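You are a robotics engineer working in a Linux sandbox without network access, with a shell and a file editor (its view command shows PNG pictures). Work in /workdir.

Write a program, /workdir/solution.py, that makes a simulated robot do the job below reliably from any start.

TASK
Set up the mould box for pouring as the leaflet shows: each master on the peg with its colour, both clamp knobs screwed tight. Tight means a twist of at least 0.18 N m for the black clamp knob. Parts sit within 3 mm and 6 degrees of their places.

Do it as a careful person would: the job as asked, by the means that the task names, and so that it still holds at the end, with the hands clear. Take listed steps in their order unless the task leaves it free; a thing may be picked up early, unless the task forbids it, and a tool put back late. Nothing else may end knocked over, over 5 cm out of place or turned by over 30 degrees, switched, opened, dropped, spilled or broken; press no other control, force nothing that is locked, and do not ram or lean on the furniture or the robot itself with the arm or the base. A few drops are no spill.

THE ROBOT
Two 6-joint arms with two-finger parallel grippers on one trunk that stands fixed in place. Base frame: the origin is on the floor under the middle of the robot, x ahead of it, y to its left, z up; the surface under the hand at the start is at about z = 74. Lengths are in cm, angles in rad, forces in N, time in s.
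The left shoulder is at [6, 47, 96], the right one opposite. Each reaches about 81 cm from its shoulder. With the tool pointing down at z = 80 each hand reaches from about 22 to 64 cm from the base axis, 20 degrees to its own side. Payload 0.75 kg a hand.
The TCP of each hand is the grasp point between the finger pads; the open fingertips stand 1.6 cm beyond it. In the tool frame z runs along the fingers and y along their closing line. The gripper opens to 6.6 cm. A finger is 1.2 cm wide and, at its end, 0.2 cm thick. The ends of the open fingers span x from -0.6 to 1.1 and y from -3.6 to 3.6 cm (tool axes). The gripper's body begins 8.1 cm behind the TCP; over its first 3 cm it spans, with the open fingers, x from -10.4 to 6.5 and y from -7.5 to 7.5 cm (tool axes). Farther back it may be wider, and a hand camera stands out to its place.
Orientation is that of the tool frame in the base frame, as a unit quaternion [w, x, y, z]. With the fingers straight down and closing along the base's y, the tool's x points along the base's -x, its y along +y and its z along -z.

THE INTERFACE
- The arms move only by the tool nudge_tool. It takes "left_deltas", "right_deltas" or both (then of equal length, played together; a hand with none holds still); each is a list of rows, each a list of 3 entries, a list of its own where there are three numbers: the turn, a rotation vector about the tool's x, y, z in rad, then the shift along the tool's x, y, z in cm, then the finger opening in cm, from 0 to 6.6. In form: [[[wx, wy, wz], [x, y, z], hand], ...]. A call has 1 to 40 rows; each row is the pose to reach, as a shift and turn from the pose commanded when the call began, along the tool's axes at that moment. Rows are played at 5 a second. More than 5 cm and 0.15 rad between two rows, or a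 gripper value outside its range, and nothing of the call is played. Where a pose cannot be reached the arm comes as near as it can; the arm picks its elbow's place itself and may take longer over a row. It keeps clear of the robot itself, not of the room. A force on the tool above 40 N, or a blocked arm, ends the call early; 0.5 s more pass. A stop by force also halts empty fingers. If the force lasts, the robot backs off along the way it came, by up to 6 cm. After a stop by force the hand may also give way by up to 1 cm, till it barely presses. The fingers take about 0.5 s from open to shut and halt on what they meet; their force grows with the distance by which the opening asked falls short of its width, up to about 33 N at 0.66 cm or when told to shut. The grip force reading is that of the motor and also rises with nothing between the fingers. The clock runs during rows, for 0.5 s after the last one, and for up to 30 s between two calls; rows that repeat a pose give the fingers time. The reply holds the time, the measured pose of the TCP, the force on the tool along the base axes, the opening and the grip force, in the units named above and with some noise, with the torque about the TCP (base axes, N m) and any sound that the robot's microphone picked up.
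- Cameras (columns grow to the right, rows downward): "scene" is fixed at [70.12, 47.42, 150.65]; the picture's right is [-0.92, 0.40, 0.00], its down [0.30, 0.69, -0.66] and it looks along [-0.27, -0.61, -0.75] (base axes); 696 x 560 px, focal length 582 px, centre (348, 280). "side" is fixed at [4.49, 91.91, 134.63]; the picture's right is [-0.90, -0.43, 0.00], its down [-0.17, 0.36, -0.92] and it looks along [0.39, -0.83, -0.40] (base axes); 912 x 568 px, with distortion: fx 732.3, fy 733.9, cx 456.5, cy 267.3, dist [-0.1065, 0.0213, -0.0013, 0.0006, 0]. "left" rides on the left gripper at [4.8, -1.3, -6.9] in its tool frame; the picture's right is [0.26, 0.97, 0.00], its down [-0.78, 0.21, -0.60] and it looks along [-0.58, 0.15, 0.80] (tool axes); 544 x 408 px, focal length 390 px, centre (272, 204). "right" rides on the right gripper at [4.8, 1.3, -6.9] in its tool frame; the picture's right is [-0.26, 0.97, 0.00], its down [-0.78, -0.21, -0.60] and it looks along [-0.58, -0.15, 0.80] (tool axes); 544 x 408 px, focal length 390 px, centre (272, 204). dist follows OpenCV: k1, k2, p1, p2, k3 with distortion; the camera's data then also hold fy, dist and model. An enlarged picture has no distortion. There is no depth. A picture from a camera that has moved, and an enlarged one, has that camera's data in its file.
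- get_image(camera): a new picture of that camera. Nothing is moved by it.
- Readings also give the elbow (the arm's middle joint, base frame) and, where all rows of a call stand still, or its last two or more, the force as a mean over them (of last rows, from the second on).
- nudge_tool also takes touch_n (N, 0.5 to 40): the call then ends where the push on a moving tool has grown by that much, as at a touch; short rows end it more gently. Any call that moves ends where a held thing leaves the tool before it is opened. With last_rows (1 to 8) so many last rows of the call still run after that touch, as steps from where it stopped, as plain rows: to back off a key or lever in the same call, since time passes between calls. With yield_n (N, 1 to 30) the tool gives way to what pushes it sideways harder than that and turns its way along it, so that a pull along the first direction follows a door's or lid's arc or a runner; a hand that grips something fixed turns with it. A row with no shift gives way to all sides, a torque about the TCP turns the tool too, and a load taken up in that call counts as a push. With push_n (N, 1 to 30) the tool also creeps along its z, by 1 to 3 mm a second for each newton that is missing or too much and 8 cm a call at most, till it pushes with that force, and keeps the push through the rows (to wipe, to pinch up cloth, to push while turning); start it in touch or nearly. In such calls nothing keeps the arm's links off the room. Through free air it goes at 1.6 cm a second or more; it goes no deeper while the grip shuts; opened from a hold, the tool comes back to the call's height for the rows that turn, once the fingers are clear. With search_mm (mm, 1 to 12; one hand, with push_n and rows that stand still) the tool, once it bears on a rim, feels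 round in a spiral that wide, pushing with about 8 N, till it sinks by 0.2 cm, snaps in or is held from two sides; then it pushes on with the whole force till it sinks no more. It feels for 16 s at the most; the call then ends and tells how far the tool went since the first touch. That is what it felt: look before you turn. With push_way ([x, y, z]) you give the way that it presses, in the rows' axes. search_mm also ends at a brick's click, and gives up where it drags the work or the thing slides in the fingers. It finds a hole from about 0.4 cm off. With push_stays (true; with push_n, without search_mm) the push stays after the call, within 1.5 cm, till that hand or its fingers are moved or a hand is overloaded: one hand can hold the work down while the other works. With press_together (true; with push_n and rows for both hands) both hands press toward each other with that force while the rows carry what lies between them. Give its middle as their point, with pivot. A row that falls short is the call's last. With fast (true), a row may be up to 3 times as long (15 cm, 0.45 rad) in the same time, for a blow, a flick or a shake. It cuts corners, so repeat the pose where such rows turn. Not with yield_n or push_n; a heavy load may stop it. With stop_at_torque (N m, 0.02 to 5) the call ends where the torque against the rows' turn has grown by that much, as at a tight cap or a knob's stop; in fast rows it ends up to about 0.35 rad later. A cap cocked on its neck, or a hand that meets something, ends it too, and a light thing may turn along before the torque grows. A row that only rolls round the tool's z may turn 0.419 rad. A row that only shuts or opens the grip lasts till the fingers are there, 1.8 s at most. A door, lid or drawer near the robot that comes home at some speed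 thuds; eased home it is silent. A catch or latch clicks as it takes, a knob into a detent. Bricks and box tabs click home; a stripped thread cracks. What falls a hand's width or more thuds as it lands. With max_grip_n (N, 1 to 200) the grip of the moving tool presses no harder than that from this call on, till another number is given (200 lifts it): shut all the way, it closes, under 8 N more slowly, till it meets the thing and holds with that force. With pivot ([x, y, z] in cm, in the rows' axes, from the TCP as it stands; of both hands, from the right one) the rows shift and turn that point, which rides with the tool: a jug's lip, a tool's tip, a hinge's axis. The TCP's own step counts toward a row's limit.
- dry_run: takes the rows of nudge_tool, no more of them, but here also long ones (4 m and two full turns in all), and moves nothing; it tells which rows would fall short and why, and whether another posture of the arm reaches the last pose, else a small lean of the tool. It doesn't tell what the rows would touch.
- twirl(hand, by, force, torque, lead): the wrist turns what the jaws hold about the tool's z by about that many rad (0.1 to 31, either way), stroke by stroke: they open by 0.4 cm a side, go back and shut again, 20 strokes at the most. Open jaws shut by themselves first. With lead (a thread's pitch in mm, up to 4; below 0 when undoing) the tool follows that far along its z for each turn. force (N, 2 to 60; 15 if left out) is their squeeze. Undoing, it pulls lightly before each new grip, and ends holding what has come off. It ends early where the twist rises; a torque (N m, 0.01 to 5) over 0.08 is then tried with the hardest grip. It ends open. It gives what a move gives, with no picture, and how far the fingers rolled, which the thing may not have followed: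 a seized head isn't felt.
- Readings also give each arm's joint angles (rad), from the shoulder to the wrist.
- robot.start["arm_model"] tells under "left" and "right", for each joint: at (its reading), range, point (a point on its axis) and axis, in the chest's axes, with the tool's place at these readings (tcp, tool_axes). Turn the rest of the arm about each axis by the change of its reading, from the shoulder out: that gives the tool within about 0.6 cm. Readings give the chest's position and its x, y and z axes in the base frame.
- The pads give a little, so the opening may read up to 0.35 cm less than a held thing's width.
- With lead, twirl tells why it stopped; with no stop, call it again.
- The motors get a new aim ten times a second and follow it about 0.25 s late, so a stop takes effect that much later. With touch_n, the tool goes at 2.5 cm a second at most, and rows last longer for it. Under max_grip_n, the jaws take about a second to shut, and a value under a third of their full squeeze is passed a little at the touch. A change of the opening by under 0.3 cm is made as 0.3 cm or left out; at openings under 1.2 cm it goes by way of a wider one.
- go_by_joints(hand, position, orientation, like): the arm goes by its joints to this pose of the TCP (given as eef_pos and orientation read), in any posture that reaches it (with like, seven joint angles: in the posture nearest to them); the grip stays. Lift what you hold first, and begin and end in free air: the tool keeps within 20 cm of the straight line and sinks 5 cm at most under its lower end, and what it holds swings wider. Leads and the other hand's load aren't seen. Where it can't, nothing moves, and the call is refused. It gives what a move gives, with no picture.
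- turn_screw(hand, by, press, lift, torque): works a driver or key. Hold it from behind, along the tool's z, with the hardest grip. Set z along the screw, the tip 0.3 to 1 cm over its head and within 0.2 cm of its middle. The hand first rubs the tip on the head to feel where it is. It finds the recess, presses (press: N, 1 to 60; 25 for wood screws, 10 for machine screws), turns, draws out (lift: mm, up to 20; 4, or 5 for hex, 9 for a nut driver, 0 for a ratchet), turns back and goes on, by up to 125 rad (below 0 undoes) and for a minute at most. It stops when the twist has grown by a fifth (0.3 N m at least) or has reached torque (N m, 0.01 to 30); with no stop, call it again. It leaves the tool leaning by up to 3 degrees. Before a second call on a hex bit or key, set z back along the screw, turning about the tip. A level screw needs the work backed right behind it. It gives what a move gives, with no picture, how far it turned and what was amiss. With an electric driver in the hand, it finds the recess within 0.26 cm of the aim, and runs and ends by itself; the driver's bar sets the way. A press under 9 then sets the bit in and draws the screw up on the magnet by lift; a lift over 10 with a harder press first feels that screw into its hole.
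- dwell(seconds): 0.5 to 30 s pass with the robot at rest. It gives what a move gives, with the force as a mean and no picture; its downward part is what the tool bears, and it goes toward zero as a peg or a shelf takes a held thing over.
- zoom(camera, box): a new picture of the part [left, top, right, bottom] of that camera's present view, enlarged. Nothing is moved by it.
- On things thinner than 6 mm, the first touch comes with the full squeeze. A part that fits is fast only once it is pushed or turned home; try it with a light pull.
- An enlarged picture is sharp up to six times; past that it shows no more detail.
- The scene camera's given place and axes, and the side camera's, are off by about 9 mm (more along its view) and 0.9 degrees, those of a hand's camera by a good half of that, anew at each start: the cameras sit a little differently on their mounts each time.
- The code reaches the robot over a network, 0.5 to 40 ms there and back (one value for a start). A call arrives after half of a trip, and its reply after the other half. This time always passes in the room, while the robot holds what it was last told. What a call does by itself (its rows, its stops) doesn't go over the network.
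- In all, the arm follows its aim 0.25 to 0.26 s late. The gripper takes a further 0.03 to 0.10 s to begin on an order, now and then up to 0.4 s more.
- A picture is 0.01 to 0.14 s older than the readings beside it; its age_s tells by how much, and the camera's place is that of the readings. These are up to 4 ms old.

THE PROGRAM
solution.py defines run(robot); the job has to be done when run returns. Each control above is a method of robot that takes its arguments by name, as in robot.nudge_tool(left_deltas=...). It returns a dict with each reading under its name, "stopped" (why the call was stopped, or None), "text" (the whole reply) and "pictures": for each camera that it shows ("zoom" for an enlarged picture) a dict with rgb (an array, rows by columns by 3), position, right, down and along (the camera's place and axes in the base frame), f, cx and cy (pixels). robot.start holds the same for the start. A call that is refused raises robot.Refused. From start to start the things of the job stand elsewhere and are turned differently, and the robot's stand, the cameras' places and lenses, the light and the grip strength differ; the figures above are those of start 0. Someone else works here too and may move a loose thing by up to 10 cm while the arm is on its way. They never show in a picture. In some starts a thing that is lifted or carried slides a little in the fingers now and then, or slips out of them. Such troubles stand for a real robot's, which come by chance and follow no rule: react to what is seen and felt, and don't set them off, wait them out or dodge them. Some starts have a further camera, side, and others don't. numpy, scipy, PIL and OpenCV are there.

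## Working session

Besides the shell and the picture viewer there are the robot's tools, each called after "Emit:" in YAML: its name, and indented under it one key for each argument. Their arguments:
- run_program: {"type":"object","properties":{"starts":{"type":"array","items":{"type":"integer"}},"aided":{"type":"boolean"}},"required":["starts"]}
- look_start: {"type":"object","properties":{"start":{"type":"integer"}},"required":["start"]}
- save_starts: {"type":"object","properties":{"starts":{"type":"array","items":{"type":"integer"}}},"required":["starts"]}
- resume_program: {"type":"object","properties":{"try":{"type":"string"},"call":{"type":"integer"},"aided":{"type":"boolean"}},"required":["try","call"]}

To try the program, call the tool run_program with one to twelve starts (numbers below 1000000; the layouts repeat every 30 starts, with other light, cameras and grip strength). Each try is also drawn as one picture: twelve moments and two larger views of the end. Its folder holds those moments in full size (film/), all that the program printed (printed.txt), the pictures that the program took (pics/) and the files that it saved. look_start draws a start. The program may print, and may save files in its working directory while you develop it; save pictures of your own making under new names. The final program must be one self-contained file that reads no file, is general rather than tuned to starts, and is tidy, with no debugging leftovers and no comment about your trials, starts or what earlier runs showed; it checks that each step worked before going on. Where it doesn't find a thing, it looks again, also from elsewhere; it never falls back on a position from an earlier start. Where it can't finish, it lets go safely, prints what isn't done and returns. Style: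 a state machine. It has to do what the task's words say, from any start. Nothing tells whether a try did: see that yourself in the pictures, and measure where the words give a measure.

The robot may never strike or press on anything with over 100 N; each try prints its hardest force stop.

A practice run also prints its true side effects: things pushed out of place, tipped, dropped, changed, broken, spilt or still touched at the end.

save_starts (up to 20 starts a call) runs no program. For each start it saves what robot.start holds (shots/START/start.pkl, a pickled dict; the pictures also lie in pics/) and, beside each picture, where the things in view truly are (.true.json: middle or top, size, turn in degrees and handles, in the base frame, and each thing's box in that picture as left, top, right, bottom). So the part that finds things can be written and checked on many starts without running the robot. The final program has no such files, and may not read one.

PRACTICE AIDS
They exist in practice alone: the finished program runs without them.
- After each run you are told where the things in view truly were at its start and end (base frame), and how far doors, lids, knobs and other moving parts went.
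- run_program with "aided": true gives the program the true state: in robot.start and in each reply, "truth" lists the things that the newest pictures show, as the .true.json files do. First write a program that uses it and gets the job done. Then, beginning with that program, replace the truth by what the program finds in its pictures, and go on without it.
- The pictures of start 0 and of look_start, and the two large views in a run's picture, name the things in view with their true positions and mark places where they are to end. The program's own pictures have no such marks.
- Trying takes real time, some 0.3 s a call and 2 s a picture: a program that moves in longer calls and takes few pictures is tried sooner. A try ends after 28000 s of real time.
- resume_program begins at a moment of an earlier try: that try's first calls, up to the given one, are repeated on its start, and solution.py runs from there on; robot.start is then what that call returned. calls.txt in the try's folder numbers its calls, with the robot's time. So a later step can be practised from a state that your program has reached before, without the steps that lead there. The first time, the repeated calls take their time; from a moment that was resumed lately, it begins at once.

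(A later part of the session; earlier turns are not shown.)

```bash
cd /workdir/dev; cat p3_vision.py
```

```text
# ---------------------------------------------------------------- pictures

WIDE = (20, 10, 5, 3, 3)


class View:
    """A picture with its camera's pose, and the bodies that ride in front of that camera."""

    def __init__(self, picture, T=None, fixed=()):
        self.rgb = np.asarray(picture['rgb'], np.float32)
        self.size = np.array(self.rgb.shape[1::-1])
        self.f = float(picture['f'])
        self.centre = np.array([picture['cx'], picture['cy']]) - 0.5
        if picture.get('dist') is not None:
            K = np.array([[self.f, 0, self.centre[0]], [0, picture['fy'], self.centre[1]], [0, 0, 1]])
            square = K.copy()
            square[1, 1] = self.f
            self.rgb = cv2.undistort(self.rgb, K, np.asarray(picture['dist'], float), None, square)
        axes = np.array([picture['right'], picture['down'], picture['along']], float).T
        self.given = pose(picture['position'], Rotation.from_matrix(axes).as_matrix())
        self.T = self.given if T is None else T
        self.fixed = list(fixed)

    def project(self, X):
        """Pixels and depths of points."""
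        P = (np.atleast_2d(X) - self.T[:3, 3]) @ self.T[:3, :3]
        return self.centre + self.f * P[:, :2] / np.maximum(P[:, 2:], 1e-3), P[:, 2]

    def rays(self, pixels):
        d = (np.atleast_2d(pixels) - self.centre) / self.f
        return np.c_[d, np.ones(len(d))] @ self.T[:3, :3].T

    def on_level(self, pixels, z):
        rays = self.rays(pixels)
        return self.T[:3, 3] + rays * ((z - self.T[2, 3]) / rays[:, 2:])

    def holds(self, pixels, margin=0):
        return ((pixels >= margin) & (pixels <= self.size - 1 - margin)).all(-1)

    def cast(self, pixels, bodies):
        """Depth and material of the nearest solid at these pixels."""
        rays = self.rays(pixels)
        depth = np.full(len(rays), np.inf)
        material = np.full(len(rays), NOTHING)
        for solids, T in bodies:
            origin, local = apply(inverse(T), self.T[:3, 3]), rays @ T[:3, :3]
            for solid in solids:
                corners, z = self.project(apply(T, solid.points))
                near = np.nonzero(((pixels >= corners.min(0)) & (pixels <= corners.max(0))).all(1) | (z.min() < 0.1))[0]
                if len(near):
                    t = solid.distance(origin, local[near])
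                    first = t < depth[near]
                    depth[near[first]], material[near[first]] = t[first], solid.material
        return depth, material

    def sample(self, pixels):
        pixels = pixels.astype(np.float32)
        return cv2.remap(self.rgb, pixels[..., 0], pixels[..., 1], cv2.INTER_LINEAR, borderMode=cv2.BORDER_REPLICATE)


class Outline:
    """Points on the visible outline of a body in one view, each with the contrast expected across it."""

    def __init__(self, view, solids, T, others=(), spacing=4.0, margin=4):
        self.view = view
        eye = apply(inverse(T), view.T[:3, 3])
        rows = [np.zeros((0, 11))]
        for solid in solids:
            if solid.weight > 0:
                rows.append(self.rim(solid, T, eye, spacing))
        rows = np.vstack(rows)
        X = apply(T, rows[:, :3])
        pixel, depth = view.project(X)
        along = unit(view.project(X + 0.01 * rows[:, 3:6] @ T[:3, :3].T)[0] - pixel)
        normal = along[:, ::-1] * [1, -1]
        outward = view.project(X + 0.01 * rows[:, 6:9] @ T[:3, :3].T)[0] - pixel
        normal *= np.sign((normal * outward).sum(1))[:, None]
        keep = view.holds(pixel, margin) & (depth > 1)
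        rows, pixel, normal, depth = rows[keep], pixel[keep], normal[keep], depth[keep]
        scene = [(solids, T), *others, *view.fixed]
        probes = np.vstack([pixel - 0.3 * normal, pixel - 2.5 * normal, pixel + 0.7 * normal, pixel + 3 * normal])
        far, seen = (a.reshape(4, -1) for a in view.cast(probes, scene))
        own = rows[:, 9].astype(int)
        keep = (seen[0] == own) & (seen[1] == own) & (seen[2] != own) & (seen[3] == seen[2]) & (far[2] > depth - 0.25)
        keep &= seen[2] != MATERIALS.index('finger')
        keep &= (seen[2] != MATERIALS.index('steel')) | (own < MATERIALS.index('black'))
        self.points, self.weight = rows[keep, :3], rows[keep, 10]
        self.pixel, self.normal = pixel[keep], normal[keep]
        own, beyond = own[keep], seen[2][keep]
        self.mix = np.where((own < beyond)[:, None, None], MIX[own], -MIX[np.minimum(beyond, NOTHING - 1)])

    def rim(self, solid, T, eye, spacing):
        """Evenly spread points of a solid's silhouette: place, tangent, outward way, material, weight."""
        first, second = solid.sides
        edge = (first[:, :3] @ eye + first[:, 3] > 0) != (second[:, :3] @ eye + second[:, 3] > 0)
        a, b = solid.ends[0][edge], solid.ends[1][edge]
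        ends = [self.view.project(apply(T, e))[0] for e in (a, b)]
        length = np.minimum(np.linalg.norm(ends[0] - ends[1], axis=1), 1500) + 1e-6
        total = np.cumsum(length)
        at = np.arange(spacing / 2, length.sum(), spacing)
        i = np.searchsorted(total, at)
        share = ((total[i] - at) / length[i])[:, None]
        outward = unit(first[edge, :3] + second[edge, :3])
        return np.c_[a[i] * share + b[i] * (1 - share), unit(b - a)[i], outward[i],
                     np.full(len(i), solid.material), np.full(len(i), solid.weight)]

    def search(self, reach):
        """Finds, across the outline, the edges in the picture that have the expected contrast."""
        steps = np.arange(-reach - 4, reach + 5)
        line = self.pixel[:, None] + steps[None, :, None] * self.normal[:, None]
        side = (self.normal[:, ::-1] * [1, -1])[:, None]
        colour = sum(self.view.sample(line + k * side) for k in (-1, 0, 1)) / 3
        smooth = (colour[:, :-2] + 2 * colour[:, 1:-1] + colour[:, 2:]) / 4
        slope = np.linalg.norm(smooth[:, 2:] - smooth[:, :-2], axis=2)
        slope /= 2 + 0.12 * np.minimum(smooth[:, 1:-1].mean(2), 100)
        tone = np.log(colour + 12) @ self.mix
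        drop = (tone[:, 1:-7] + tone[:, 2:-6] - tone[:, 6:-2] - tone[:, 7:-1]).max(2) / 2
        before, here, after = slope[:, 1:-3], slope[:, 2:-2], slope[:, 3:-1]
        peak = (here > before) & (here >= after) & self.view.holds(line[:, 4:-4], 2)
        self.strength = np.clip((drop - 0.15) / 0.6, 0, 1) * np.minimum(here, 1) * peak
        self.edges = steps[4:-4] + 0.5 * (before - after) / np.minimum(before - 2 * here + after, -1e-6) * peak

    def match(self, T, scale):
        """For the body at T: the gap to the likeliest edge, how much it counts, and its slope by the pose."""
        X = apply(T, self.points)
        pixel, depth = self.view.project(X)
        gaps = self.edges - ((pixel - self.pixel) * self.normal).sum(1)[:, None]
        merit = self.strength / (1 + (gaps / scale) ** 2) ** 2
        best = np.arange(len(X)), merit.argmax(1)
        aside = (self.normal * (pixel - self.view.centre)).sum(1)
        slope = (np.c_[self.view.f * self.normal, -aside] / depth[:, None]) @ self.view.T[:3, :3].T
        return gaps[best], merit[best], np.c_[slope, np.cross(X - T[:3, 3], slope)]


class Fit:
    """Pose of a body that best explains its outline in some views, given a guess and that guess's spread."""

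    def __init__(self, views, solids, guess, spread, others=(), reaches=(14, 6, 3), start=None):
        prior = np.diag(1 / np.square(spread)) if np.ndim(spread) == 1 else np.linalg.inv(spread)
        self.T = guess if start is None else start
        self.information, self.support, self.count = prior, 0.0, 0
        for reach in reaches:
            self.outlines = [o for o in (Outline(v, solids, self.T, others) for v in views) if len(o.points)]
            if not self.outlines:
                return
            for outline in self.outlines:
                outline.search(reach)
            weight = np.concatenate([o.weight for o in self.outlines])
            for scale in np.geomspace(reach * 0.8, max(reach / 4, 1.2), 7):
                gap, merit, slope = (np.concatenate(a) for a in zip(*(o.match(self.T, scale) for o in self.outlines)))
                weighted = slope.T * merit * weight / scale ** 2
                self.information = weighted @ slope + prior
                step = np.linalg.solve(self.information, weighted @ gap - prior @ offset(self.T, guess))
                self.T = moved(self.T, step)
        self.count = len(gap)
        self.support = float(((np.abs(gap) < 1.5) * (merit > 0.08) * weight).sum() / weight.sum())


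def sweep(view, solids, guess, radius, yaws=(0.0,), count=3):
    """The best few poses on a level grid round the guess, by the contrast along the outline."""
    logs = np.log(cv2.GaussianBlur(view.rgb, (0, 0), 1.2) + 12)
    coarse = np.mgrid[0:view.size[1]:4, 0:view.size[0]:4][::-1].transpose(1, 2, 0)
    hidden = view.cast(coarse.reshape(-1, 2) + 1.5, view.fixed)[1].reshape(coarse.shape[:2]) != NOTHING
    hidden = cv2.resize(cv2.dilate(hidden.astype(np.uint8), np.ones((3, 3))), tuple(view.size)) > 0
    logs[hidden] = np.nan
    bare = copy.copy(view)
    bare.fixed = []
    pixel_size = max(view.project(guess[:3, 3])[1][0], 5) / view.f
    step = max(4 * pixel_size, radius / 25)
    gap = step / pixel_size
    axis = np.arange(-int(radius / step) - 1, int(radius / step) + 2) * step
    grid = np.array([(x, y, 0) for x in axis for y in axis if np.hypot(x, y) <= radius + step])
    found = []
    for yaw in yaws:
        T = moved(guess, np.array([0, 0, 0, 0, 0, yaw]))
        outline = Outline(bare, solids, T, margin=-2000)
        pick = np.arange(0, len(outline.points), len(outline.points) // 150 + 1)
        if len(pick) < 8:
            continue
        X = apply(T, outline.points[pick])[None] + grid[:, None]
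        pixels = view.project(X.reshape(-1, 3))[0].reshape(len(grid), -1, 2)
        inner, outer = (cv2.remap(logs, (pixels + k * outline.normal[pick]).astype(np.float32), None, cv2.INTER_NEAREST,
                                  borderValue=(np.nan,) * 3) for k in (-gap, gap))
        drop = np.clip(np.einsum('gpc,pcm->gpm', inner - outer, outline.mix[pick]).max(2) / 0.7, -0.5, 1)
        score = np.nan_to_num(drop, nan=0.15) @ outline.weight[pick] / outline.weight[pick].sum()
        found += [(score[i], yaw, grid[i], shifted(T, grid[i])) for i in np.argsort(-score)[:60]]
    best = []
    for entry in sorted(found, key=lambda e: -e[0]):
        if len(best) < count and all(norm(entry[2] - b[2]) > 3 * step or abs(entry[1] - b[1]) > 0.3 for b in best):
            best.append(entry)
    return [entry[3] for entry in best]
```

```bash
cd /workdir/dev; cat p4_arm.py p5_grasp.py
```

```text
# ---------------------------------------------------------------- arms

class Chain:
    """Kinematics of one arm's six joints."""

    MOVING = [0, 1, 3, 4, 5, 6]
    HAND, SPAN = 20.0, 59.4

    def __init__(self, model, chest):
        self.rest = np.array(model['at'])[self.MOVING]
        self.low, self.high = np.array(model['range'])[self.MOVING].T
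        self.points = apply(chest, np.array(model['point'])[self.MOVING])
        self.axes = unit(np.array(model['axis'])[self.MOVING]) @ chest[:3, :3].T
        self.tool = chest @ pose(model['tcp'], Rotation.from_matrix(np.array(model['tool_axes']).T).as_matrix())
        self.shoulder = self.points[1]

    def forward(self, q):
        """The tool's pose and its Jacobian."""
        T, points, axes = np.eye(4), [], []
        for point, axis, angle in zip(self.points, self.axes, q - self.rest):
            points.append(apply(T, point))
            axes.append(T[:3, :3] @ axis)
            R = turn(axis * angle)
            T = T @ pose(point - R @ point, R)
        T = T @ self.tool
        return T, np.c_[np.cross(axes, T[:3, 3] - points), axes].T

    def near(self, T, q):
        """Joint angles for a pose, by Newton's method from q."""
        for _ in range(20):
            X, J = self.forward(q)
            step = np.linalg.solve(J, offset(T, X))
            q = q + step * min(1, 0.5 / (np.abs(step).max() + 1e-12))
            if np.abs(step).max() < 1e-5:
                break
        return q

    def stretch(self, T):
        """Distance from the shoulder to the wrist."""
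        return norm(T[:3, 3] - self.HAND * T[:3, 2] - self.shoulder)

    def strain(self, T):
        """A cost that grows as the arm nears its full stretch."""
        return max(self.stretch(T) - 56, 0) ** 2 / 6

    def solve(self, T):
        """Joint angles for a pose with the elbow up and the wrist bent down, or None if it is out of reach."""
        if not 24 < self.stretch(T) < self.SPAN:
            return None
        way = T[:3, 3] - self.HAND * T[:3, 2] - self.shoulder
        home = self.points[4] - self.shoulder
        waist = wrap(np.arctan2(way[1], way[0]) - np.arctan2(home[1], home[0])) * np.sign(self.axes[0, 2])
        q = np.array([self.rest[0] + waist, 0.6, 1.2, 0.0, 1.3, 0.0])
        X, J = self.forward(q)
        roll = J[3:, 5]
        q[5] = np.arctan2(np.cross(X[:3, 1], T[:3, 1]) @ roll, X[:3, 1] @ T[:3, 1])
        q = self.near(T, q)
        q[5] = wrap(q[5])
        fits = np.abs(offset(T, self.forward(q)[0])).max() < 1e-3 and q[4] > 0.25 and abs(q[3]) < 1.4
        return q if fits and (q > self.low + 0.05).all() and (q < self.high - 0.05).all() else None


class OutOfReach(Exception):
    pass


class Arm:
    """Moves one arm, making up for the friction in its joints, and takes its pictures."""

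    SLACK = np.array([0.16, 0.75, 0.36, 0.22, 0.3, 0.22]) * DEG

    def __init__(self, robot, side):
        self.robot, self.side, self.sign = robot, side, 1 if side == 'left' else -1
        chest = pose(robot.start['chest position'], np.array(robot.start['chest axes']).T)
        self.chain = Chain(robot.start['arm_model'][side], chest)
        lens = robot.start['pictures'][side]
        self.frame, self.focal = np.array(lens['rgb'].shape[1::-1]), lens['f']
        self.mount = nominal_mount(side)
        self.zero = np.zeros(6)
        self.lag = np.zeros(6)
        self.opening = 6.6
        self.read(robot.start)

    def read(self, reply):
        w, x, y, z = reply[self.side + '_orientation']
        T = pose(reply[self.side + '_eef_pos'], Rotation.from_quat([x, y, z, w]).as_matrix())
        self.q = self.chain.near(T, np.array(reply[self.side + '_joint angles'])[Chain.MOVING])
        self.width = reply[self.side + '_gripper_width']
        self.stopped = reply.get('stopped')
        self.reply = reply

    @property
    def T(self):
        """Where the tool truly is."""
        return self.chain.forward(self.q + self.zero)[0]

    def joints(self, T):
        q = self.chain.solve(T)
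        if q is None:
            raise OutOfReach
        return q - self.zero

    def within(self, T):
        """The pose, drawn toward the shoulder as far as needed to be in reach."""
        for _ in range(60):
            if self.chain.stretch(T) < Chain.SPAN - 0.05:
                break
            T = shifted(T, 0.3 * unit((self.chain.shoulder - T[:3, 3]) * [1, 1, 0]))
        return T

    def aimed(self, point, yaw, distance, pitch=0.0):
        """The tool's pose from which the camera sees a point, that far off, between the open fingers."""
        T = tool((0, 0, 0), yaw, pitch)
        eye = self.mount[:3, 3]
        return shifted(T, point - apply(T, eye + distance * unit([-4.8, -eye[1], 9.5])))

    def play(self, aims, opening=None, pressing=False, **options):
        """Commands these joint angles, one row each. lag is how far the command leads the joints."""
        self.opening = self.opening if opening is None else float(np.clip(opening, 0, 6.6))
        aims = list(self.spaced([self.q + self.lag, *aims]))
        for first in range(0, len(aims), 40):
            part = aims[first:first + 40]
            origin = inverse(self.chain.forward(self.q + self.lag)[0])
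            steps = [origin @ self.chain.forward(aim)[0] for aim in part]
            rows = [[rotvec(S[:3, :3]).tolist(), S[:3, 3].tolist(), self.opening] for S in steps]
            self.read(self.robot.nudge_tool(**{self.side + '_deltas': rows}, **options))
            self.lag = part[-1] - self.q
            LAGS.append((self.side, self.q, self.lag, part[-1] - ([self.q] + part)[-2], pressing))  #D
            if self.stopped:
                self.lag = np.zeros(6)
                return
            if not pressing:
                self.lag = np.clip(self.lag, -1.2 * self.SLACK, 1.2 * self.SLACK)

    def spaced(self, aims):
        """All but the first of these joint angles, with more in between where a step is too long for a row."""
        for a, b in zip(aims, aims[1:]):
            d = offset(self.chain.forward(b)[0], self.chain.forward(a)[0])
            count = int(max(norm(d[:3]) / 4.6, norm(d[3:]) / 0.14)) + 1
            yield from np.linspace(a, b, count + 1)[1:]

    def follow(self, path, opening=None, **options):
        """Goes through these joint angles, each command leading by the joint's slack."""
        aims, last, lag = [], self.q, self.lag
        for q in path:
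            way = np.clip((q - last) / (0.3 * self.SLACK), -1, 1)
            lag = np.clip(lag + np.abs(way) * (np.sign(way) * 0.9 * self.SLACK - lag), -self.SLACK, self.SLACK)
            aims.append(q + lag)
            last = q
        self.play(aims, opening, **options)

    def line(self, *poses, speed=3.0):
        """Joint angles along straight lines through these poses; speed is in cm a row."""
        path, q, T = [], self.q + self.zero, self.T
        for goal in poses:
            if self.chain.stretch(goal) > Chain.SPAN + 0.7:
                raise OutOfReach
            d = offset(goal, T)
            count = int(max(norm(d[:3]) / speed, norm(d[3:]) / (0.035 * speed))) + 1
            for k in range(1, count + 1):
                q = self.chain.near(moved(T, d * k / count), q)
                path.append(q - self.zero)
            T = goal
        return path

    def move(self, *poses, speed=3.0, opening=None, **options):
        self.follow(self.line(*poses, speed=speed), opening, **options)

    def swing(self, T, opening=None, speed=3.6):
        """Goes to a pose by the joints, starting and ending gently."""
        way = self.joints(T) - self.q
        poses = [self.chain.forward(self.q + way * s)[0] for s in np.linspace(0, 1, 13)]
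        steps = np.array([offset(a, b) for a, b in zip(poses, poses[1:])])
        count = int(12 * max(np.linalg.norm(steps[:, :3], axis=1).max() / speed,
                             np.linalg.norm(steps[:, 3:], axis=1).max() / 0.125)) + 1
        pace = np.r_[0.5, np.ones(count), 0.6, 0.25] if count > 2 else np.ones(count)
        self.follow([self.q + way * s for s in np.cumsum(pace) / pace.sum()], opening)

    def settle(self, T, tolerance=0.12, tries=4):
        for _ in range(tries):
            d = offset(T, self.T)
            if norm(d[:3]) < tolerance and norm(d[3:]) < 0.7 * DEG:
                return
            self.move(T)

    def grip(self, opening, **options):
        self.play([self.q + self.lag], opening, pressing=True, **options)

    def drag(self, T):
        """Draws a gripped thing over the table to a pose of the tool, then slackens the pull."""
        aim = T
        for _ in range(3):
            self.move(aim, speed=1.2, pressing=True)
            short = offset(T, self.T) * [1, 1, 0, 0, 0, 1]
            note('dragged', po(self.T, T), self.reply[self.side + '_force'])  #D
            if norm(short[:2]) < 0.6 and abs(short[5]) < 0.08:
                break
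            aim = moved(aim, 0.6 * np.clip(short, [-3, -3, 0, 0, 0, -0.2], [3, 3, 0, 0, 0, 0.2]))
        self.play([self.q + self.lag / 2, self.q])

    def trim(self, held, goal, play, half, tries=14):
        """Lines a held part up, so that lowering the shoulder alone takes it to its goal within the given play.

        The turn about the upright counts by what it shifts at the distance half from the part's middle.
        """
        weight = np.zeros((4, 6))
        weight[:2, :3] = goal[:3, :2].T / np.array(play)[:, None]
        weight[2, 2], weight[3, 5] = 1000, half / play[1]
        for attempt in range(tries):
            X, J = self.chain.forward(self.q + self.zero)
            part = X @ held
            J[:3] += np.cross(J[3:].T, part[:3, 3] - X[:3, 3]).T
            J, error = weight @ J, weight @ offset(goal, part)
            left = error - J[:, 1] * error[2] / J[2, 1]
            if np.hypot(left[0], abs(left[1]) + abs(left[3])) < 0.6:
                break
            # The waist moves smoothly and the wrist in jerks, so the wrist is used only where needed.
            for joints in ([0, 1], [0, 1, 4], [0, 1, 5], [0, 1, 4, 5]):
                need = np.zeros(6)
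                need[joints] = np.linalg.lstsq(J[:, joints], error, rcond=None)[0]
                left = error - J @ need
                if np.hypot(left[0], abs(left[1]) + abs(left[3])) < 0.45:
                    break
            need[1] = 0
            way = np.sign(need)
            lead = np.maximum(way * self.lag + np.minimum(np.abs(need), 0.12 * DEG), np.abs(need) + 0.7 * self.SLACK)
            self.play([self.q + np.where(np.abs(need) > 0.015 * DEG, way * lead, 0.5 * self.lag)], pressing=True)
        note('trim', attempt, left)  #D

    def lower(self, depth, rows=3):
        """Lowers the tool by the shoulder alone; the other joints stay stuck."""
        lever = self.chain.forward(self.q)[1][2, 1]
        step = np.array([0, 1, 0, 0, 0, 0]) * (-depth / lever)
        lag = np.where(step != 0, np.sign(step) * self.SLACK, 0.3 * self.lag)
        self.play([self.q + lag + step * k / rows for k in range(1, rows + 1)], pressing=True)

    def look(self, point=None, zoom=1.0):
        """A picture of the hand's camera, enlarged round a point if one is given."""
        if point is None:
            picture = self.robot.get_image(camera=self.side)['pictures'][self.side]
        else:
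            size = self.frame
            P = apply(inverse(self.T @ self.mount), point)
            middle = np.clip(size / 2 + self.focal * P[:2] / P[2], size / zoom / 2, size - size / zoom / 2)
            box = np.r_[middle - size / zoom / 2, middle + size / zoom / 2]
            picture = self.robot.zoom(camera=self.side, box=box.tolist())['pictures']['zoom']
        view = View(picture)
        q = self.chain.near(view.given @ inverse(nominal_mount(self.side)), self.q)
        self.q, self.lag = q, self.lag + self.q - q
        view.q, view.tool = q, self.T
        view.T, view.fixed = view.tool @ self.mount, [(finger_solids(self.width), view.tool)]
        return view

    def preview(self, T, opening):
        """What the camera would frame with the tool at T."""
        blank = dict(rgb=np.zeros((*self.frame[::-1], 3)), f=self.focal, cx=self.frame[0] / 2, cy=self.frame[1] / 2,
                     position=np.zeros(3), right=[1, 0, 0], down=[0, 1, 0], along=UP)
        return View(blank, T @ self.mount, [(finger_solids(opening), T)])

    def find_mount(self):
        """Finds where the camera sits on the hand, from the outline of the open fingers."""
        view = self.look()
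        view.T, view.fixed = nominal_mount(self.side), []
        fingers = finger_solids(self.width)
        starts = [pose((x, y, z)) for x in (-0.6, 0, 0.6) for y in (-0.25, 0.25) for z in (-0.8, 0, 0.8)]
        fit = max((Fit([view], fingers, np.eye(4), [0.5, 0.5, 0.6, 0.006, 0.006, 0.006], reaches=(30, 14, 6, 3), start=s)
                   for s in starts), key=lambda f: f.support)
        self.mount = inverse(fit.T) @ view.T
        note('mount', self.side, offset(fit.T, np.eye(4)), fit.support)  #D
        return fit.support > 0.93


class Calibration:
    """Kalman filter for the joints' zero errors, the scene camera's pose error and the base's place."""

    SLOTS = {'left': slice(0, 6), 'right': slice(6, 12), 'scene': slice(12, 18), 'base': slice(18, 21)}

    def __init__(self, arms):
        self.arms = arms
        self.x = np.zeros(21)
        self.P = np.diag(np.r_[np.zeros(12), 0.7, 0.7, 0.7, 0.012, 0.012, 0.012, 1, 1, 1] ** 2)
        for side, arm in arms.items():
            # The errors turn the hand by degrees but shift its fingertips by millimetres only.
            reach = arm.chain.forward(np.array([arm.chain.rest[0], 0.6, 1.2, 0.0, 1.3, 0.0]))[1][:3] / 0.6
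            spread = np.diag(1 / (np.array([2, 1, 1.5, 4, 3, 3]) * DEG) ** 2)
            self.P[self.SLOTS[side], self.SLOTS[side]] = np.linalg.inv(spread + reach.T @ reach)

    def forget_base(self):
        self.P[18:], self.P[:, 18:] = 0, 0
        self.P[18:, 18:] = np.eye(3)

    def camera(self, name, view, x=None):
        error = (self.x if x is None else x)[self.SLOTS[name]]
        if name == 'scene':
            return moved(view.given, error)
        return self.arms[name].chain.forward(view.q + error)[0] @ self.arms[name].mount

    def learn(self, name, view, fit):
        """Takes in a sight of the base and returns the base's pose."""
        seen = inverse(view.T) @ fit.T
        if self.P[18, 18] > 0.9:
            self.x[18:] = *fit.T[:2, 3], yaw_of(fit.T)

        def miss(x):
            return offset(self.camera(name, view, x) @ seen, flat(x[18], x[19], PLATE, x[20]))

        r = miss(self.x)
        H = np.array([(miss(self.x + 1e-4 * e) - r) / 1e-4 for e in np.eye(21)]).T
        noise = 25 * np.linalg.inv(fit.information) + np.diag(np.r_[0.05, 0.05, 0.05, 0.002, 0.002, 0.002] ** 2)
        S = H @ self.P @ H.T + noise
        note('learn', name, r * [1, 1, 1, 57, 57, 57], 'chi', r @ np.linalg.solve(S, r))  #D
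        gain = self.P @ H.T @ np.linalg.inv(S)
        self.x -= gain @ r
        self.P -= gain @ H @ self.P
        for side, arm in self.arms.items():
            arm.zero = self.x[self.SLOTS[side]].copy()
        return flat(self.x[18], self.x[19], PLATE, self.x[20])




# ---------------------------------------------------------------- parts and grasps

DOWN = pose(R=np.diag([-1.0, 1.0, -1.0]))
TIP = np.array([0.35, 0.0, 1.6])
ROUND = np.arange(24) * 15 * DEG

Kind = collections.namedtuple('Kind', 'width grip entry half play drop turns')
Kind.__doc__ = """width, grip: opening and squeeze of the fingers on the part; entry: its rise above the seat where it
meets its guide; half: how far from its middle the guides are; play: how far off it still enters, along and across; drop: how far it may slide home by itself;
turns: the turns about the upright that leave it the same."""

KINDS = {
    'grey master': Kind(2.35, 200, PEG_TOP, 0, (0.12, 0.12), 0, ROUND),
    'yellow master': Kind(2.25, 200, PEG_TOP, 0, (0.12, 0.12), 0, ROUND),
    'red master': Kind(2.28, 200, PEG_TOP, 0, (0.12, 0.12), 0, ROUND),
    'long wall': Kind(0.5, 200, POST_TOP, 5.3, (0.11, 0.075), 2.0, (0, np.pi)),
    'short wall': Kind(0.5, 200, POST_TOP, 3.1, (0.11, 0.075), 2.0, (0, np.pi)),
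    'cross': Kind(2.8, 200, ROD_TOP - WALL_TOP, ROD_X, (0.09, 0.09), 0, (0, np.pi)),
    'knob': Kind(2.9, 200, ROD_TOP - CROSS_TOP, 0, (0.1, 0.1), 0, ROUND),
    'cup': Kind(4.2, 10, 1.17, 0, (0.12, 0.12), 0, ROUND),
}

# The leaflet's steps: which part goes where in the base's frame.
STEPS = [
    ('grey master', flat(-PEG_X, 0, 0)), ('yellow master', flat(PEG_X, 0, 0)), ('red master', flat(0, 0, 0)),
    ('long wall', flat(0, LONG_SLOT, 0)), ('long wall', flat(0, -LONG_SLOT, 0)),
    ('short wall', flat(SHORT_SLOT, 0, 0, np.pi / 2)), ('short wall', flat(-SHORT_SLOT, 0, 0, np.pi / 2)),
    ('cross', flat(0, 0, WALL_TOP)),
    ('knob', flat(ROD_X, 0, CROSS_TOP)), ('knob', flat(-ROD_X, 0, CROSS_TOP)),
    ('cup', flat(0, 0, CROSS_TOP - 1.17)),
]


def tool(p, yaw=0.0, pitch=0.0, roll=0.0, deeper=0.0):
    """The tool with its fingertips at p, or that much deeper along the fingers."""
    lean = pose(R=turn([roll, 0, 0]) @ turn([0, -pitch, 0]))
    return flat(*p, yaw) @ lean @ DOWN @ pose(deeper * UP - TIP)


def back(T, distance):
    return T @ pose(-distance * UP)


def hand(T, opening):
    return finger_solids(round(min(opening, 6.6), 1)) + HAND_BODY, T


def lowest(bodies):
    return min((solid.points @ T[2, :3]).min() + T[2, 3] for solids, T in bodies for solid in solids)


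@functools.lru_cache(maxsize=None)
def grasps(kind):
    """Ways to hold a part: (cost, the tool's pose in the part's frame)."""
    if 'master' in kind:
        height = 1.4 if 'yellow' in kind else 0.95
        return [(abs(pitch) / 10, tool((0, 0, height), yaw, pitch * DEG, deeper=0.35))
                for yaw in ROUND for pitch in (0, 12, -12, 25, -25)]
    if 'wall' in kind:
        return [(abs(pitch) / 12 + abs(x) / 3 + (2.2 - depth), tool((x, 0, WALL_TOP - depth), yaw, pitch * DEG))
                for yaw in (0, np.pi) for pitch in (0, 12, -12, 24, -24, 35, -35)
                for x in ((0, 1.3, -1.3, 2.6, -2.6) if 'long' in kind else (0, 1.3, -1.3)) for depth in (2.2, 1.5)]
    if kind == 'cross':
        return [(abs(pitch) / 12, tool((x, 0, 0.3), yaw, pitch * DEG, deeper=0.6))
                for yaw in (0, np.pi) for x in (-2.9, 2.9) for pitch in (0, 12, -12, 24, -24, 35, -35)]
    if kind == 'knob':
        return [(0, tool((0, 0, 0.35), yaw + np.pi / 2) @ pose((0.2, 0, 0))) for yaw in ROUND[::4]]
    return [(abs(pitch) / 10, tool((0, 0, 3.0), yaw, pitch * DEG, deeper=0.7)) for yaw in ROUND for pitch in (0, 12, -12, 25, -25)]
```

```bash
cd /workdir/dev; cat p6_job.py
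```

```text
# ---------------------------------------------------------------- the job

STATION = np.array([28.6, -0.3])
CRUISE = 84.5
BASE = SHAPES['base']


class Thing:
    """A part, its pose as last seen and, while it is held, its arm and its pose in the tool frame."""

    def __init__(self, kind, T):
        self.kind, self.T = kind, T
        self.arm = self.held = None
        self.missed = []

    @property
    def body(self):
        return SHAPES[self.kind], self.arm.T @ self.held if self.arm else self.T


class Job:
    """The state machine. Each state is a method that returns the next one."""

    def __init__(self, robot):
        self.arms = {side: Arm(robot, side) for side in ('left', 'right')}
        self.calibration = Calibration(self.arms)
        self.base = None
        self.loose = []
        self.done = set()
        self.step = self.thing = None

    # ------------------------------------------------------------ moving about

    def other(self, arm):
        return self.arms['left' if arm.side == 'right' else 'right']

    def travel(self, arm, T, opening=None):
        """Goes to a pose over the top of everything on the table."""
        def raised(X):
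            load = [(SHAPES[self.thing.kind], X @ self.thing.held)] if self.thing and self.thing.arm is arm else []
            return arm.within(shifted(X, max(CRUISE - lowest([hand(X, 6.6)] + load), 0) * UP))

        start, end = raised(arm.T), raised(T)
        if start[2, 3] > arm.T[2, 3] + 0.5:
            arm.move(start)
        arm.swing(end, opening)
        if end[2, 3] > T[2, 3] + 0.1:
            arm.move(T)

    def park(self, arm):
        T = tool((32, 28 * arm.sign, 94))
        if norm(offset(T, arm.T)[:3]) > 3:
            self.travel(arm, T, 6.6)

    def watch(self, arm, part, worker):
        """Puts an arm's camera beside the base where it sees most of a part, clear of the hand at work."""
        options = []
        for yaw, pitch in itertools.product((1.0, 1.3, 1.6, 1.9, 2.2, 2.5), (0.35, 0.55)):
            T = arm.aimed(self.base[:3, 3] + 3.5 * UP, -arm.sign * yaw, 30, pitch)
            own = hand(T, 6.6)
            if arm.chain.solve(T) is not None and lowest([own]) > CRUISE and clearance([own], [worker]) > 2.9:
                count = len(Outline(arm.preview(T, 6.6), *part, self.box() + [worker], spacing=2).points)
                options.append((count * (1.2 if norm(offset(T, arm.T)[:3]) < 2 else 1), T))
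        T = max(options, key=lambda o: o[0])[1]
        note('watch', [round(o[0]) for o in options])  #D
        if norm(offset(T, arm.T)[:3]) > 2:
            self.travel(arm, T, 6.6)

    # ------------------------------------------------------------ seeing

    def box(self, B=None):
        """The base and the parts that are in place."""
        B = self.base if B is None else B
        return [(BASE, B)] + [(SHAPES[STEPS[k][0]], B @ STEPS[k][1]) for k in sorted(self.done)]

    def around(self, thing=None):
        return [t.body for t in self.loose if t is not thing] + self.box()

    def assembly(self):
        """The base and the parts in place as one body."""
        return BASE + [solid.moved(STEPS[k][1], 0.2) for k in sorted(self.done) for solid in SHAPES[STEPS[k][0]]]

    def see_base(self, view, guess, others=()):
        """Fits the base in a picture, searching round the guess if need be."""
        solids, spread = self.assembly(), [1, 1, 1, 0.03, 0.03, 0.1]
        fit = Fit([view], solids, guess, spread, others, WIDE)
        if fit.support < 0.8:
            fits = [Fit([view], solids, T, spread, others, WIDE) for T in sweep(view, solids, guess, 5, np.arange(-4, 5) * 0.1)]
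            fit = max(fits + [fit], key=lambda f: f.support)
        note('base', fit.support, fit.count, po(fit.T, guess)); show('base', view, [(solids, fit.T), *others])  #D
        return fit if fit.support > 0.65 else None

    def see(self, arm, thing, radius):
        """Looks for a loose part near where it was last seen."""
        view, solids, others = arm.look(), SHAPES[thing.kind], self.around(thing)
        spread = [1, 1, 0.25, 0.01, 0.01, 0.1 if KINDS[thing.kind].half or thing.kind == 'knob' else 1e-3]
        fits = [Fit([view], solids, thing.T, spread, others, WIDE)]
        if fits[0].support < 0.7:
            fits += [Fit([view], solids, T, spread, others, WIDE) for T in sweep(view, solids, thing.T, radius)]
        fit = max(fits, key=lambda f: f.support)
        note('see', thing.kind, fit.support, fit.count, po(fit.T, thing.T)); show(thing.kind, view, [(solids, fit.T), *others])  #D
        if fit.support > 0.5:
            thing.T = fit.T
        return fit.support > 0.5

    def measure(self, arm, spread):
        """Finds the base and the current part from both hands at once; returns the part's pose in the base's frame."""
        thing, watcher = self.thing, self.other(arm)
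        solids, guess = thing.body
        far, near = watcher.look(self.base[:3, 3] + 3.5 * UP, 1.6), arm.look()
        far.fixed += [hand(near.tool, arm.width)]
        seen = self.see_base(far, self.base, [thing.body])
        if seen is None:
            return None
        base = Fit([near], self.assembly(), seen.T, [0.15, 0.15, 0.15, 0.005, 0.005, 0.005], [thing.body], WIDE)
        self.base = base.T if base.support > 0.6 else seen.T
        far.T = self.base @ inverse(seen.T) @ far.T
        far.fixed[0] = far.fixed[0][0], self.base @ inverse(seen.T) @ far.tool
        fit = Fit([far, near], solids, guess, spread, self.box(), WIDE)
        note('measure near base', base.support, base.count, po(base.T, seen.T), thing.kind, fit.support, fit.count, po(fit.T, guess))  #D
        show('far', far, [(solids, fit.T), *self.box()]); show('near', near, [(solids, fit.T), *self.box()])  #D
        if fit.support < 0.35:
            return None
        thing.T = fit.T
        if thing.arm:
            thing.held = inverse(arm.T) @ fit.T
        return inverse(self.base) @ fit.T

    # ------------------------------------------------------------ planning

    def seats(self, arm, kind, grasp):
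        """Ways to bring a part, held so, to its seat: (cost, the part's pose in the base's frame, rise at release)."""
        found = []
        for yaw in KINDS[kind].turns:
            seat = STEPS[self.step][1] @ flat(0, 0, 0, yaw)
            T = self.base @ seat @ grasp
            q = arm.chain.solve(shifted(T, (KINDS[kind].entry + 1) * UP))
            if q is None:
                continue
            for rise in np.arange(0, KINDS[kind].drop + 0.1, 0.5):
                body = hand(shifted(T, rise * UP), KINDS[kind].width + 0.7)
                gap = min(clearance([body], self.around(self.thing)), lowest([body]) - PLATE + 0.2)
                if gap > 0.25:
                    blind = 0.0 if KINDS[kind].half else max(-(seat @ grasp)[:2, 0] @ seat[:2, 3], 0) / 4
                    found.append((0.6 * rise + 0.6 / gap + 0.2 * abs(q[5]) + 0.1 * abs(q[5] - arm.q[5]) + blind + arm.chain.strain(T), seat, rise))
                    break
        return found

    def plan(self, thing):
        """The best arm, grasp and sideways lean for taking a part to its seat, or None."""
        kind, options, plans, seating = KINDS[thing.kind], [], [], {}
        for arm in self.arms.values():
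            for cost, grasp in grasps(thing.kind):
                for lean in (0, 4, -4, 8, -8, 12, -12, 16, -16) if kind.half else (0,):
                    grip = pose(apply(grasp, TIP))
                    leaning = grip @ pose(R=turn([lean * DEG, 0, 0])) @ inverse(grip) @ grasp
                    T = thing.T @ leaning
                    if arm.chain.stretch(shifted(T, 5 * UP)) < Chain.SPAN:
                        tried = sum(norm(offset(T, X)[3:]) < 0.3 for X in thing.missed)
                        options.append((cost + abs(lean) / 3 + arm.chain.strain(T) + 2 * tried, arm, grasp, leaning))
        for cost, arm, grasp, leaning in sorted(options, key=lambda o: o[0]):
            if plans and cost + 1 > min(p[0] for p in plans):
                break
            T = thing.T @ leaning
            q = arm.chain.solve(T)
            if q is None or lowest([hand(T, 6.6)]) < TABLE + 0.05:
                continue
            gap = clearance([hand(back(T, d), kind.width + 1.6) for d in (0, 3)], self.around(thing))
            if gap > 0.2:
                alike = arm.side, *(grasp if kind.half else grasp[2]).round(2).flat
                if alike not in seating:
                    seating[alike] = min((s[0] for s in self.seats(arm, thing.kind, grasp)), default=None)
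                if seating[alike] is not None:
                    plans.append((cost + 0.6 / gap + 0.3 * abs(q[5]) + seating[alike], arm, grasp, leaning))
        return min(plans, key=lambda p: p[0])[1:] if plans else None

    # ------------------------------------------------------------ states

    def prepare(self):
        for arm in self.arms.values():
            arm.swing(tool((32, 28 * arm.sign, 94)))
            arm.find_mount()
        return self.find_base

    def find_base(self):
        self.base = ROBOT.true('base')  #D
        return self.bring_base

    def within_reach(self):
        """Whether each seat lies in reach of the arm on whose side the part waits."""
        for kind, seat in STEPS:
            arm = self.arms['right' if kind in ('cross', 'knob', 'cup') else 'left']
            if arm.chain.stretch(tool(apply(self.base @ seat, [0, 0, 6 if 'wall' in kind else 3]))) > Chain.SPAN - 0.5:
                return False
        return -1.7 < self.base[0, 3] - STATION[0] < 3

    def bring_base(self):
        """Draws the base by a post out from between the trays to where both arms reach it."""
        if self.within_reach():
            return self.calibrate
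        B = self.base
        yaw = yaw_of(B)
        askew = wrap(yaw + 0.2, np.pi)
        goals = [flat(*STATION, PLATE, yaw - askew + np.clip(askew, -0.15, 0.15))]
        if B[0, 3] > STATION[0] + 3:
            goals.insert(0, flat(STATION[0] + 1, B[1, 3], PLATE, yaw))
        options = []
        for arm, sx, sy, k, pitch in itertools.product(self.arms.values(), (-1, 1), (-1, 1), range(4), (0, 0.2, -0.2, 0.4, -0.4, 0.6, -0.6)):
            grasp = tool((5.9 * sx, 3.68 * sy, 2.6), k * np.pi / 2, pitch)
            count, last = -1, None
            for G in [B] + goals:
                q = arm.chain.solve(shifted(G @ grasp, 5 * UP))
                if q is None or (last is not None and abs(q[5] - last[5]) > 2.6):
                    break
                count, last = count + 1, q
            if count > 0 and clearance([hand(grasp, 3.2)], self.box(np.eye(4))) > 0.25:
                lever, way = apply(B @ grasp, TIP)[:2] - B[:2, 3], unit(goals[0][:2, 3] - B[:2, 3])
                trailing = -0.4 * lever @ way if len(goals) > 1 else 0
                options.append((-3 * count + 3 * abs(pitch) + trailing, arm, grasp, count))
        _, arm, grasp, count = min(options, key=lambda o: o[0])
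        note('drag', arm.side, count, pr(grasp), [pr(G) for G in goals])  #D
        self.park(self.other(arm))
        self.travel(arm, arm.within(back(B @ grasp, 12)), 6.6)
        if not self.learn(arm):
            return self.find_base
        if norm(offset(self.base, B)[:3]) > 3:
            return self.bring_base
        T = self.base @ grasp
        arm.move(back(T, 3.5), opening=3.2)
        arm.move(T, speed=1.5)
        arm.grip(0, max_grip_n=200)
        note('post width', arm.width, po(arm.T, T))  #D
        if abs(arm.width - 1.85) < 0.4:
            for G in goals[:count]:
                arm.drag(G @ grasp)
                note('true base', pr(ROBOT.true('base')), 'goal', pr(G))  #D
            self.base = level(arm.T @ inverse(grasp), PLATE)
        arm.grip(3.2)
        arm.move(back(arm.T, 3), speed=1.5)
        self.calibration.forget_base()
        self.travel(arm, arm.within(arm.aimed(self.base[:3, 3], -arm.sign * 0.7, 30)), 6.6)
        return self.bring_base if self.learn(arm) else self.find_base

    def learn(self, arm):
        """Looks at the base, and learns from it where the base and the hand truly are."""
        view = arm.look()
        fit = self.see_base(view, self.base)
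        if fit:
            self.base = self.calibration.learn(arm.side, view, fit)
        return fit is not None

    def calibrate(self):
        for arm in self.arms.values():
            self.park(self.other(arm))
            for yaw, distance, pitch, x, y in ((0, 26, 0, 0, 3), (1.57, 24, -0.35, -2, 0), (2.15, 28, 0.55, 0, 0)):
                self.travel(arm, arm.within(arm.aimed(self.base[:3, 3] + [x, y * arm.sign, 0], -arm.sign * yaw, distance, pitch)), 6.6)
                if not self.learn(arm):
                    return self.find_base
        note('zero', [a.zero / DEG for a in self.arms.values()], pr(self.base), pr(ROBOT.true('base')))  #D
        return self.next_step

    def next_step(self):
        self.thing = None
        self.step = next((k for k in range(len(STEPS)) if k not in self.done), None)
        return self.find_part if self.step is not None else None

    def find_part(self):
        kind = STEPS[self.step][0]
        self.loose = [Thing(k, T) for k, T in ROBOT.loose(self.base)]  #D
        self.thing = min((t for t in self.loose if t.kind == kind), key=lambda t: t.T[0, 3])
        return self.pick

    def pick(self):
        thing, kind = self.thing, KINDS[self.thing.kind]
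        arm, grasp, leaning = self.plan(thing)
        note('plan', thing.kind, arm.side, 'tip', apply(grasp, TIP), 'way', grasp[:3, 2], 'lean', po(leaning, grasp)[3:], arm.chain.stretch(thing.T @ leaning))  #D
        _, seat, _ = min(self.seats(arm, thing.kind, grasp), key=lambda s: s[0])
        entering = self.base @ shifted(seat, kind.entry * UP)
        if norm(arm.T[:2, 3] - self.base[:2, 3]) < 25 and norm(self.other(arm).T[:2, 3] - self.base[:2, 3]) < 12:
            self.park(arm)
        self.watch(self.other(arm), (SHAPES[thing.kind], entering), hand(entering @ grasp, kind.width))
        planned = thing.T
        rise = max(s.high[2] for s in SHAPES[thing.kind]) - apply(grasp, TIP)[2] + 0.9
        self.travel(arm, arm.within(back(thing.T @ leaning, 10)), min(kind.width + 3, 6.6))
        if not self.see(arm, thing, 6):
            return self.find_part
        arm.move(arm.within(back(thing.T @ leaning, rise / -grasp[2, 2])))
        if not self.see(arm, thing, 3):
            return self.find_part
        if norm(offset(thing.T, planned)[:3]) > 1:
            return self.pick
        T = thing.T @ leaning
        arm.move(back(T, rise / -grasp[2, 2]), opening=kind.width + 1.6)
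        arm.move(T, speed=1.2)
        arm.settle(T, 0.3, 1)
        note('at grasp', po(arm.T, T))  #D
        leans = norm(offset(leaning, grasp)[3:]) > 0.01
        arm.grip(0, max_grip_n=6 if leans else kind.grip)
        note('width', arm.width)  #D
        thing.arm, thing.held = arm, inverse(arm.T @ inverse(leaning) @ grasp) @ thing.T
        thing.held[1, 3] = 0
        arm.move(shifted(arm.T, 1.6 * UP), speed=0.8)
        if leans:
            arm.grip(0, max_grip_n=kind.grip)
        arm.move(arm.within(shifted(arm.T, 4.5 * UP)), speed=1.5)
        note('width', arm.width)  #D
        if not self.holds():
            thing.missed.append(T)
            return self.lost
        fit = Fit([arm.look()], *thing.body, [0.2, 0.2, 0.2, 0.01, 0.01, 0.02 if kind.half else 1e-3], reaches=WIDE)
        note('in hand', fit.support, fit.count, po(fit.T, thing.body[1]))  #D
        if fit.support > 0.6 and not kind.half:
            thing.held = inverse(arm.T) @ fit.T
        return self.carry

    def holds(self):
        width = self.thing.arm.width
        return width > 0.12 and abs(width + 0.1 - KINDS[self.thing.kind].width) < 0.45

    def lost(self):
        raise RuntimeError('lost')

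    def goal(self, rise, aside=(0, 0)):
        """The tool's pose for the held part that far over its seat."""
        return self.base @ self.seat @ pose([*aside, rise]) @ inverse(self.thing.held)

    def progress(self):
        """The current part's pose relative to its seat."""
        return inverse(self.base @ self.seat) @ self.thing.body[1]

    def carry(self):
        thing, arm = self.thing, self.thing.arm
        _, self.seat, self.rise = min(self.seats(arm, thing.kind, inverse(thing.held)), key=lambda s: s[0])
        note('seat', pr(self.seat), self.rise)  #D
        self.travel(arm, self.goal(KINDS[thing.kind].entry + 1.5))
        return self.insert if self.holds() else self.lost

    def insert(self):
        """Lines the part up just over its guide and lowers it lightly; lifts and aims again where it bears on a rim."""
        thing, kind, arm = self.thing, KINDS[self.thing.kind], self.thing.arm
        spread = [0.3, 0.3, 0.3, 0.03, 0.03, 0.03] if kind.half else [0.05, 0.05, 0.05, 0.004, 0.004, 1e-3]
        if self.measure(arm, spread) is None:
            return self.lost
        for attempt in range(14):
            reach = 0.7 * np.sqrt(attempt) if not kind.half else 0.5 * np.sqrt(max(attempt - 2, 0)) * (attempt % 2)
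            aside = np.multiply(kind.play, reach) * [np.cos(2.4 * attempt), np.sin(2.4 * attempt)]
            for _ in range(3):
                arm.move(self.goal(kind.entry + 0.45, aside), speed=1.0)
                if 0.2 < self.progress()[2, 3] - kind.entry < 0.8:
                    break
            arm.trim(thing.held, self.goal(kind.entry, aside) @ thing.held, kind.play, kind.half)
            before = self.progress()
            arm.lower(before[2, 3] - kind.entry + 0.5)
            note('PECK', attempt, aside, pr(before), '->', pr(self.progress()))  #D
            if not kind.half and self.progress()[2, 3] < kind.entry - 0.25:
                return self.seat_part
            if thing.kind == 'knob':
                return None
            if kind.half or attempt % 3 == 2:
                if self.measure(arm, spread) is None:
                    return self.lost
                depth = kind.entry - apply(self.progress(), [(-kind.half, 0, 0), (kind.half, 0, 0)])[:, 2]
                note('SEEN', pr(self.progress()), 'depth', depth)  #D
                if depth.min() > 0.15:
                    return self.seat_part
        raise RuntimeError('not in')

    def seat_part(self):
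        thing, kind, arm = self.thing, KINDS[self.thing.kind], self.thing.arm
        arm.move(self.goal(self.rise), speed=0.6)
        note('home', pr(self.progress()))  #D
        arm.grip(kind.width + 0.7)
        thing.arm, thing.T = None, self.base @ self.seat
        arm.move(shifted(arm.T, 5 * UP), speed=1.5)
        return self.check

    def check(self):
        thing = self.thing
        arm = min(self.arms.values(), key=lambda a: norm(a.T[:3, 3] - thing.T[:3, 3]))
        seen = self.measure(arm, [0.3, 0.3, 0.5, 0.05, 0.05, 0.05 if KINDS[thing.kind].half else 1e-3])
        note('CHECK', thing.kind, pr(inverse(self.seat) @ seen), 'true', ROBOT.miss(thing.kind, self.seat))  #D
        self.loose.remove(thing)
        self.done.add(self.step)
        return self.next_step


def run(robot):
    robot = debug_robot(robot)  #D
    state = Job(robot).prepare
    state = debug_resume(robot, state)  #D
    while state:
        debug_save(state)  #D
        state = state()
```

```bash
cd /workdir/dev; cat d_debug.py; cat /workdir/l /workdir/v; ls /workdir /workdir/runs
```

```text
import pickle, time
np.set_printoptions(precision=2, suppress=True, linewidth=220)
CLOCK = [0.0, 0, 0]; LAGS = []
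def note(*a):
    with open('log.txt', 'a') as f:
        print(f'{CLOCK[0]:6.1f}', *[round(float(x), 3) if isinstance(x, (float, np.floating)) else x for x in a], file=f)
def show(name, view, bodies=(), extra=None):
    CLOCK[1] += 1
    im = np.clip(view.rgb, 0, 255).astype(np.uint8)[:, :, ::-1].copy()
    bodies = list(bodies)
    for k, (S, T) in enumerate(bodies):
        o = Outline(view, S, T, bodies[:k] + bodies[k + 1:], spacing=6)
        if not len(o.points) or k > 3: continue
        o.search(3); g, m, _ = o.match(T, 1.2)
        for u, gg, mm in zip(o.pixel, g, m):
            cv2.circle(im, tuple(np.round(u * 8).astype(int)), 7, (0, 255, 0) if abs(gg) < 1.5 and mm > .08 else (255, 0, 255), -1, cv2.LINE_AA, 3)
    f = f'v{CLOCK[1]:03d}_{name.replace(" ", "_")}'
    cv2.imwrite(f + '.jpg', im, [cv2.IMWRITE_JPEG_QUALITY, 90])
    d = {k: v for k, v in view.__dict__.items() if k not in ('rgb', 'fixed')}
    pickle.dump(dict(view=d, rgb=view.rgb.astype(np.uint8), poses=[T for S, T in bodies], extra=extra,
                     fixed=[([(s.material, s.points, s.weight) for s in S], T) for S, T in view.fixed]), open(f + '.pkl', 'wb'))
class Spy:
    def __init__(self, robot):
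        self.seen = {}; self.robot = robot; self.start = robot.start; self.Refused = robot.Refused; self.truth = robot.start.get('truth'); CLOCK[0] = robot.start.get('time', 0)
    def __getattr__(self, name):
        def call(**k):
            r = getattr(self.robot, name)(**k); CLOCK[2] += 1
            if r.get('time') is not None: CLOCK[0] = r['time']
            if r.get('truth'): self.truth = r['truth']
            if r.get('stopped'): note('STOPPED', name, r['stopped'])
            for line in r.get('text', '').split('\n'):
                if not line.startswith(('left_', 'right_', 'time', 'chest')) and 'joints allow' not in line and name not in ('zoom', 'get_image') and line.strip(): note('TEXT', line[:400])
            return r
        return call
    def true(self, name, i=0):
        self.get_image(camera='scene')
        t = [t for t in self.truth if all(w in t['name'] for w in name.split())][i]
        return flat(*t['centre'][:2], t['foot_top_z'][0] + 1.4 * (name == 'base'), t['yaw'] * DEG)
    def all(self):
        self.get_image(camera='scene'); out = []
        for t in self.truth:
            self.seen[t['name'] + str(sum(u['name'] == t['name'] for u in out))] = t; out.append(t)
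        return [(k, flat(*t['centre'][:2], t['foot_top_z'][0], t['yaw'] * DEG)) for t in out for k in KINDS if all(w in t['name'] for w in k.split())]
    def loose(self, B):
        return [(k, T if KINDS[k].half or k == 'knob' else level(T, T[2, 3]) @ flat(0, 0, 0, -yaw_of(T))) for k, T in self.all() if norm(T[:2, 3] - B[:2, 3]) > 11]
    def miss(self, kind, seat):
        A = self.all(); t = [t for t in self.truth if 'base' in t['name']]
        if not t: return None
        t = t[0]; S = flat(*t['centre'][:2], PLATE, t['yaw'] * DEG) @ seat
        return min((pr(inverse(S) @ T) for k, T in A if k == kind), key=lambda d: norm(d[:3]), default=None)
def debug_robot(robot):
    global ROBOT
    ROBOT = Spy(robot); return ROBOT
class Pk(pickle.Pickler):
    def persistent_id(self, o):
        if o is ROBOT: return 'robot'
        if isinstance(o, type) and o.__name__ in globals() and globals()[o.__name__] is o and o.__name__ in ('Job', 'Arm', 'Chain', 'Calibration', 'Thing', 'Solid', 'View'): return o.__name__
    def reducer_override(self, o):
        import copyreg
        if type(o).__name__ in ('Job', 'Arm', 'Chain', 'Calibration', 'Thing', 'Solid', 'View'): return copyreg._reconstructor, (type(o), object, None), o.__dict__
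        return NotImplemented
class Upk(pickle.Unpickler):
    def persistent_load(self, k): return ROBOT if k == 'robot' else globals()[k]
def debug_save(state):
    note(f'== {state.__name__} call {CLOCK[2]} cpu {time.process_time():.0f} v{CLOCK[1] + 1}')
    with open(f's{CLOCK[2]:04d}.pkl', 'wb') as f: Pk(f).dump((state.__self__, state.__name__, CLOCK[2], CLOCK[0]))
    pickle.dump(LAGS, open('lags.pkl', 'wb'))
RESUME = None
def debug_resume(robot, state):
    if not RESUME: return state
    job, name, CLOCK[2], CLOCK[0] = Upk(open(RESUME[0], 'rb')).load()
    fresh = state.__self__
    for k, v in fresh.__dict__.items(): job.__dict__.setdefault(k, v)
    return getattr(job, RESUME[1] or name) if not callable(RESUME[1]) else RESUME[1](job)
def pr(T): return np.r_[T[:3, 3], rotvec(T[:3, :3]) / DEG]
def po(A, B): return offset(A, B) * [1, 1, 1, 57.3, 57.3, 57.3]
#!/bin/bash
# l RUN [from-time [to-time]] [grep -v pattern]
cat /workdir/runs/$1*/log.txt | awk -v a=${2:-0} -v b=${3:-99999} '$1>=a && $1<=b' | sed 's/  */ /g;s/\[ /[/g;s/ \]/]/g;s/np.float64//g;s/array//g' | grep -v "${4:-^$}" | cut -c1-${W:-200}
#!/bin/bash
# v RUN cols width numbers...
cd /workdir; rm -f pics/a.png; r=$1; c=$2; w=$3; shift 3; f=""
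for n in "$@"; do f="$f $(ls runs/$r*/v$(printf %03d $((10#$n)))*.jpg)"; done
python3 dev/mont.py $c $w $f
/workdir:
__pycache__
all_truth.txt
dev
l
lib0.py
pics
runs
shots
solution.py
start0
v

/workdir/runs:
003_start4
004_start2
005_start2
006_start0
006_start1
006_start17
006_start2
006_start20
006_start3
006_start5
006_start8
007_start10
007_start2
007_start6
008_start17
009_start2
010_start2
011_start2
012_start1
012_start2
013_start2
014_start2
015_start2
016_start2
017_start2
018_start2
```

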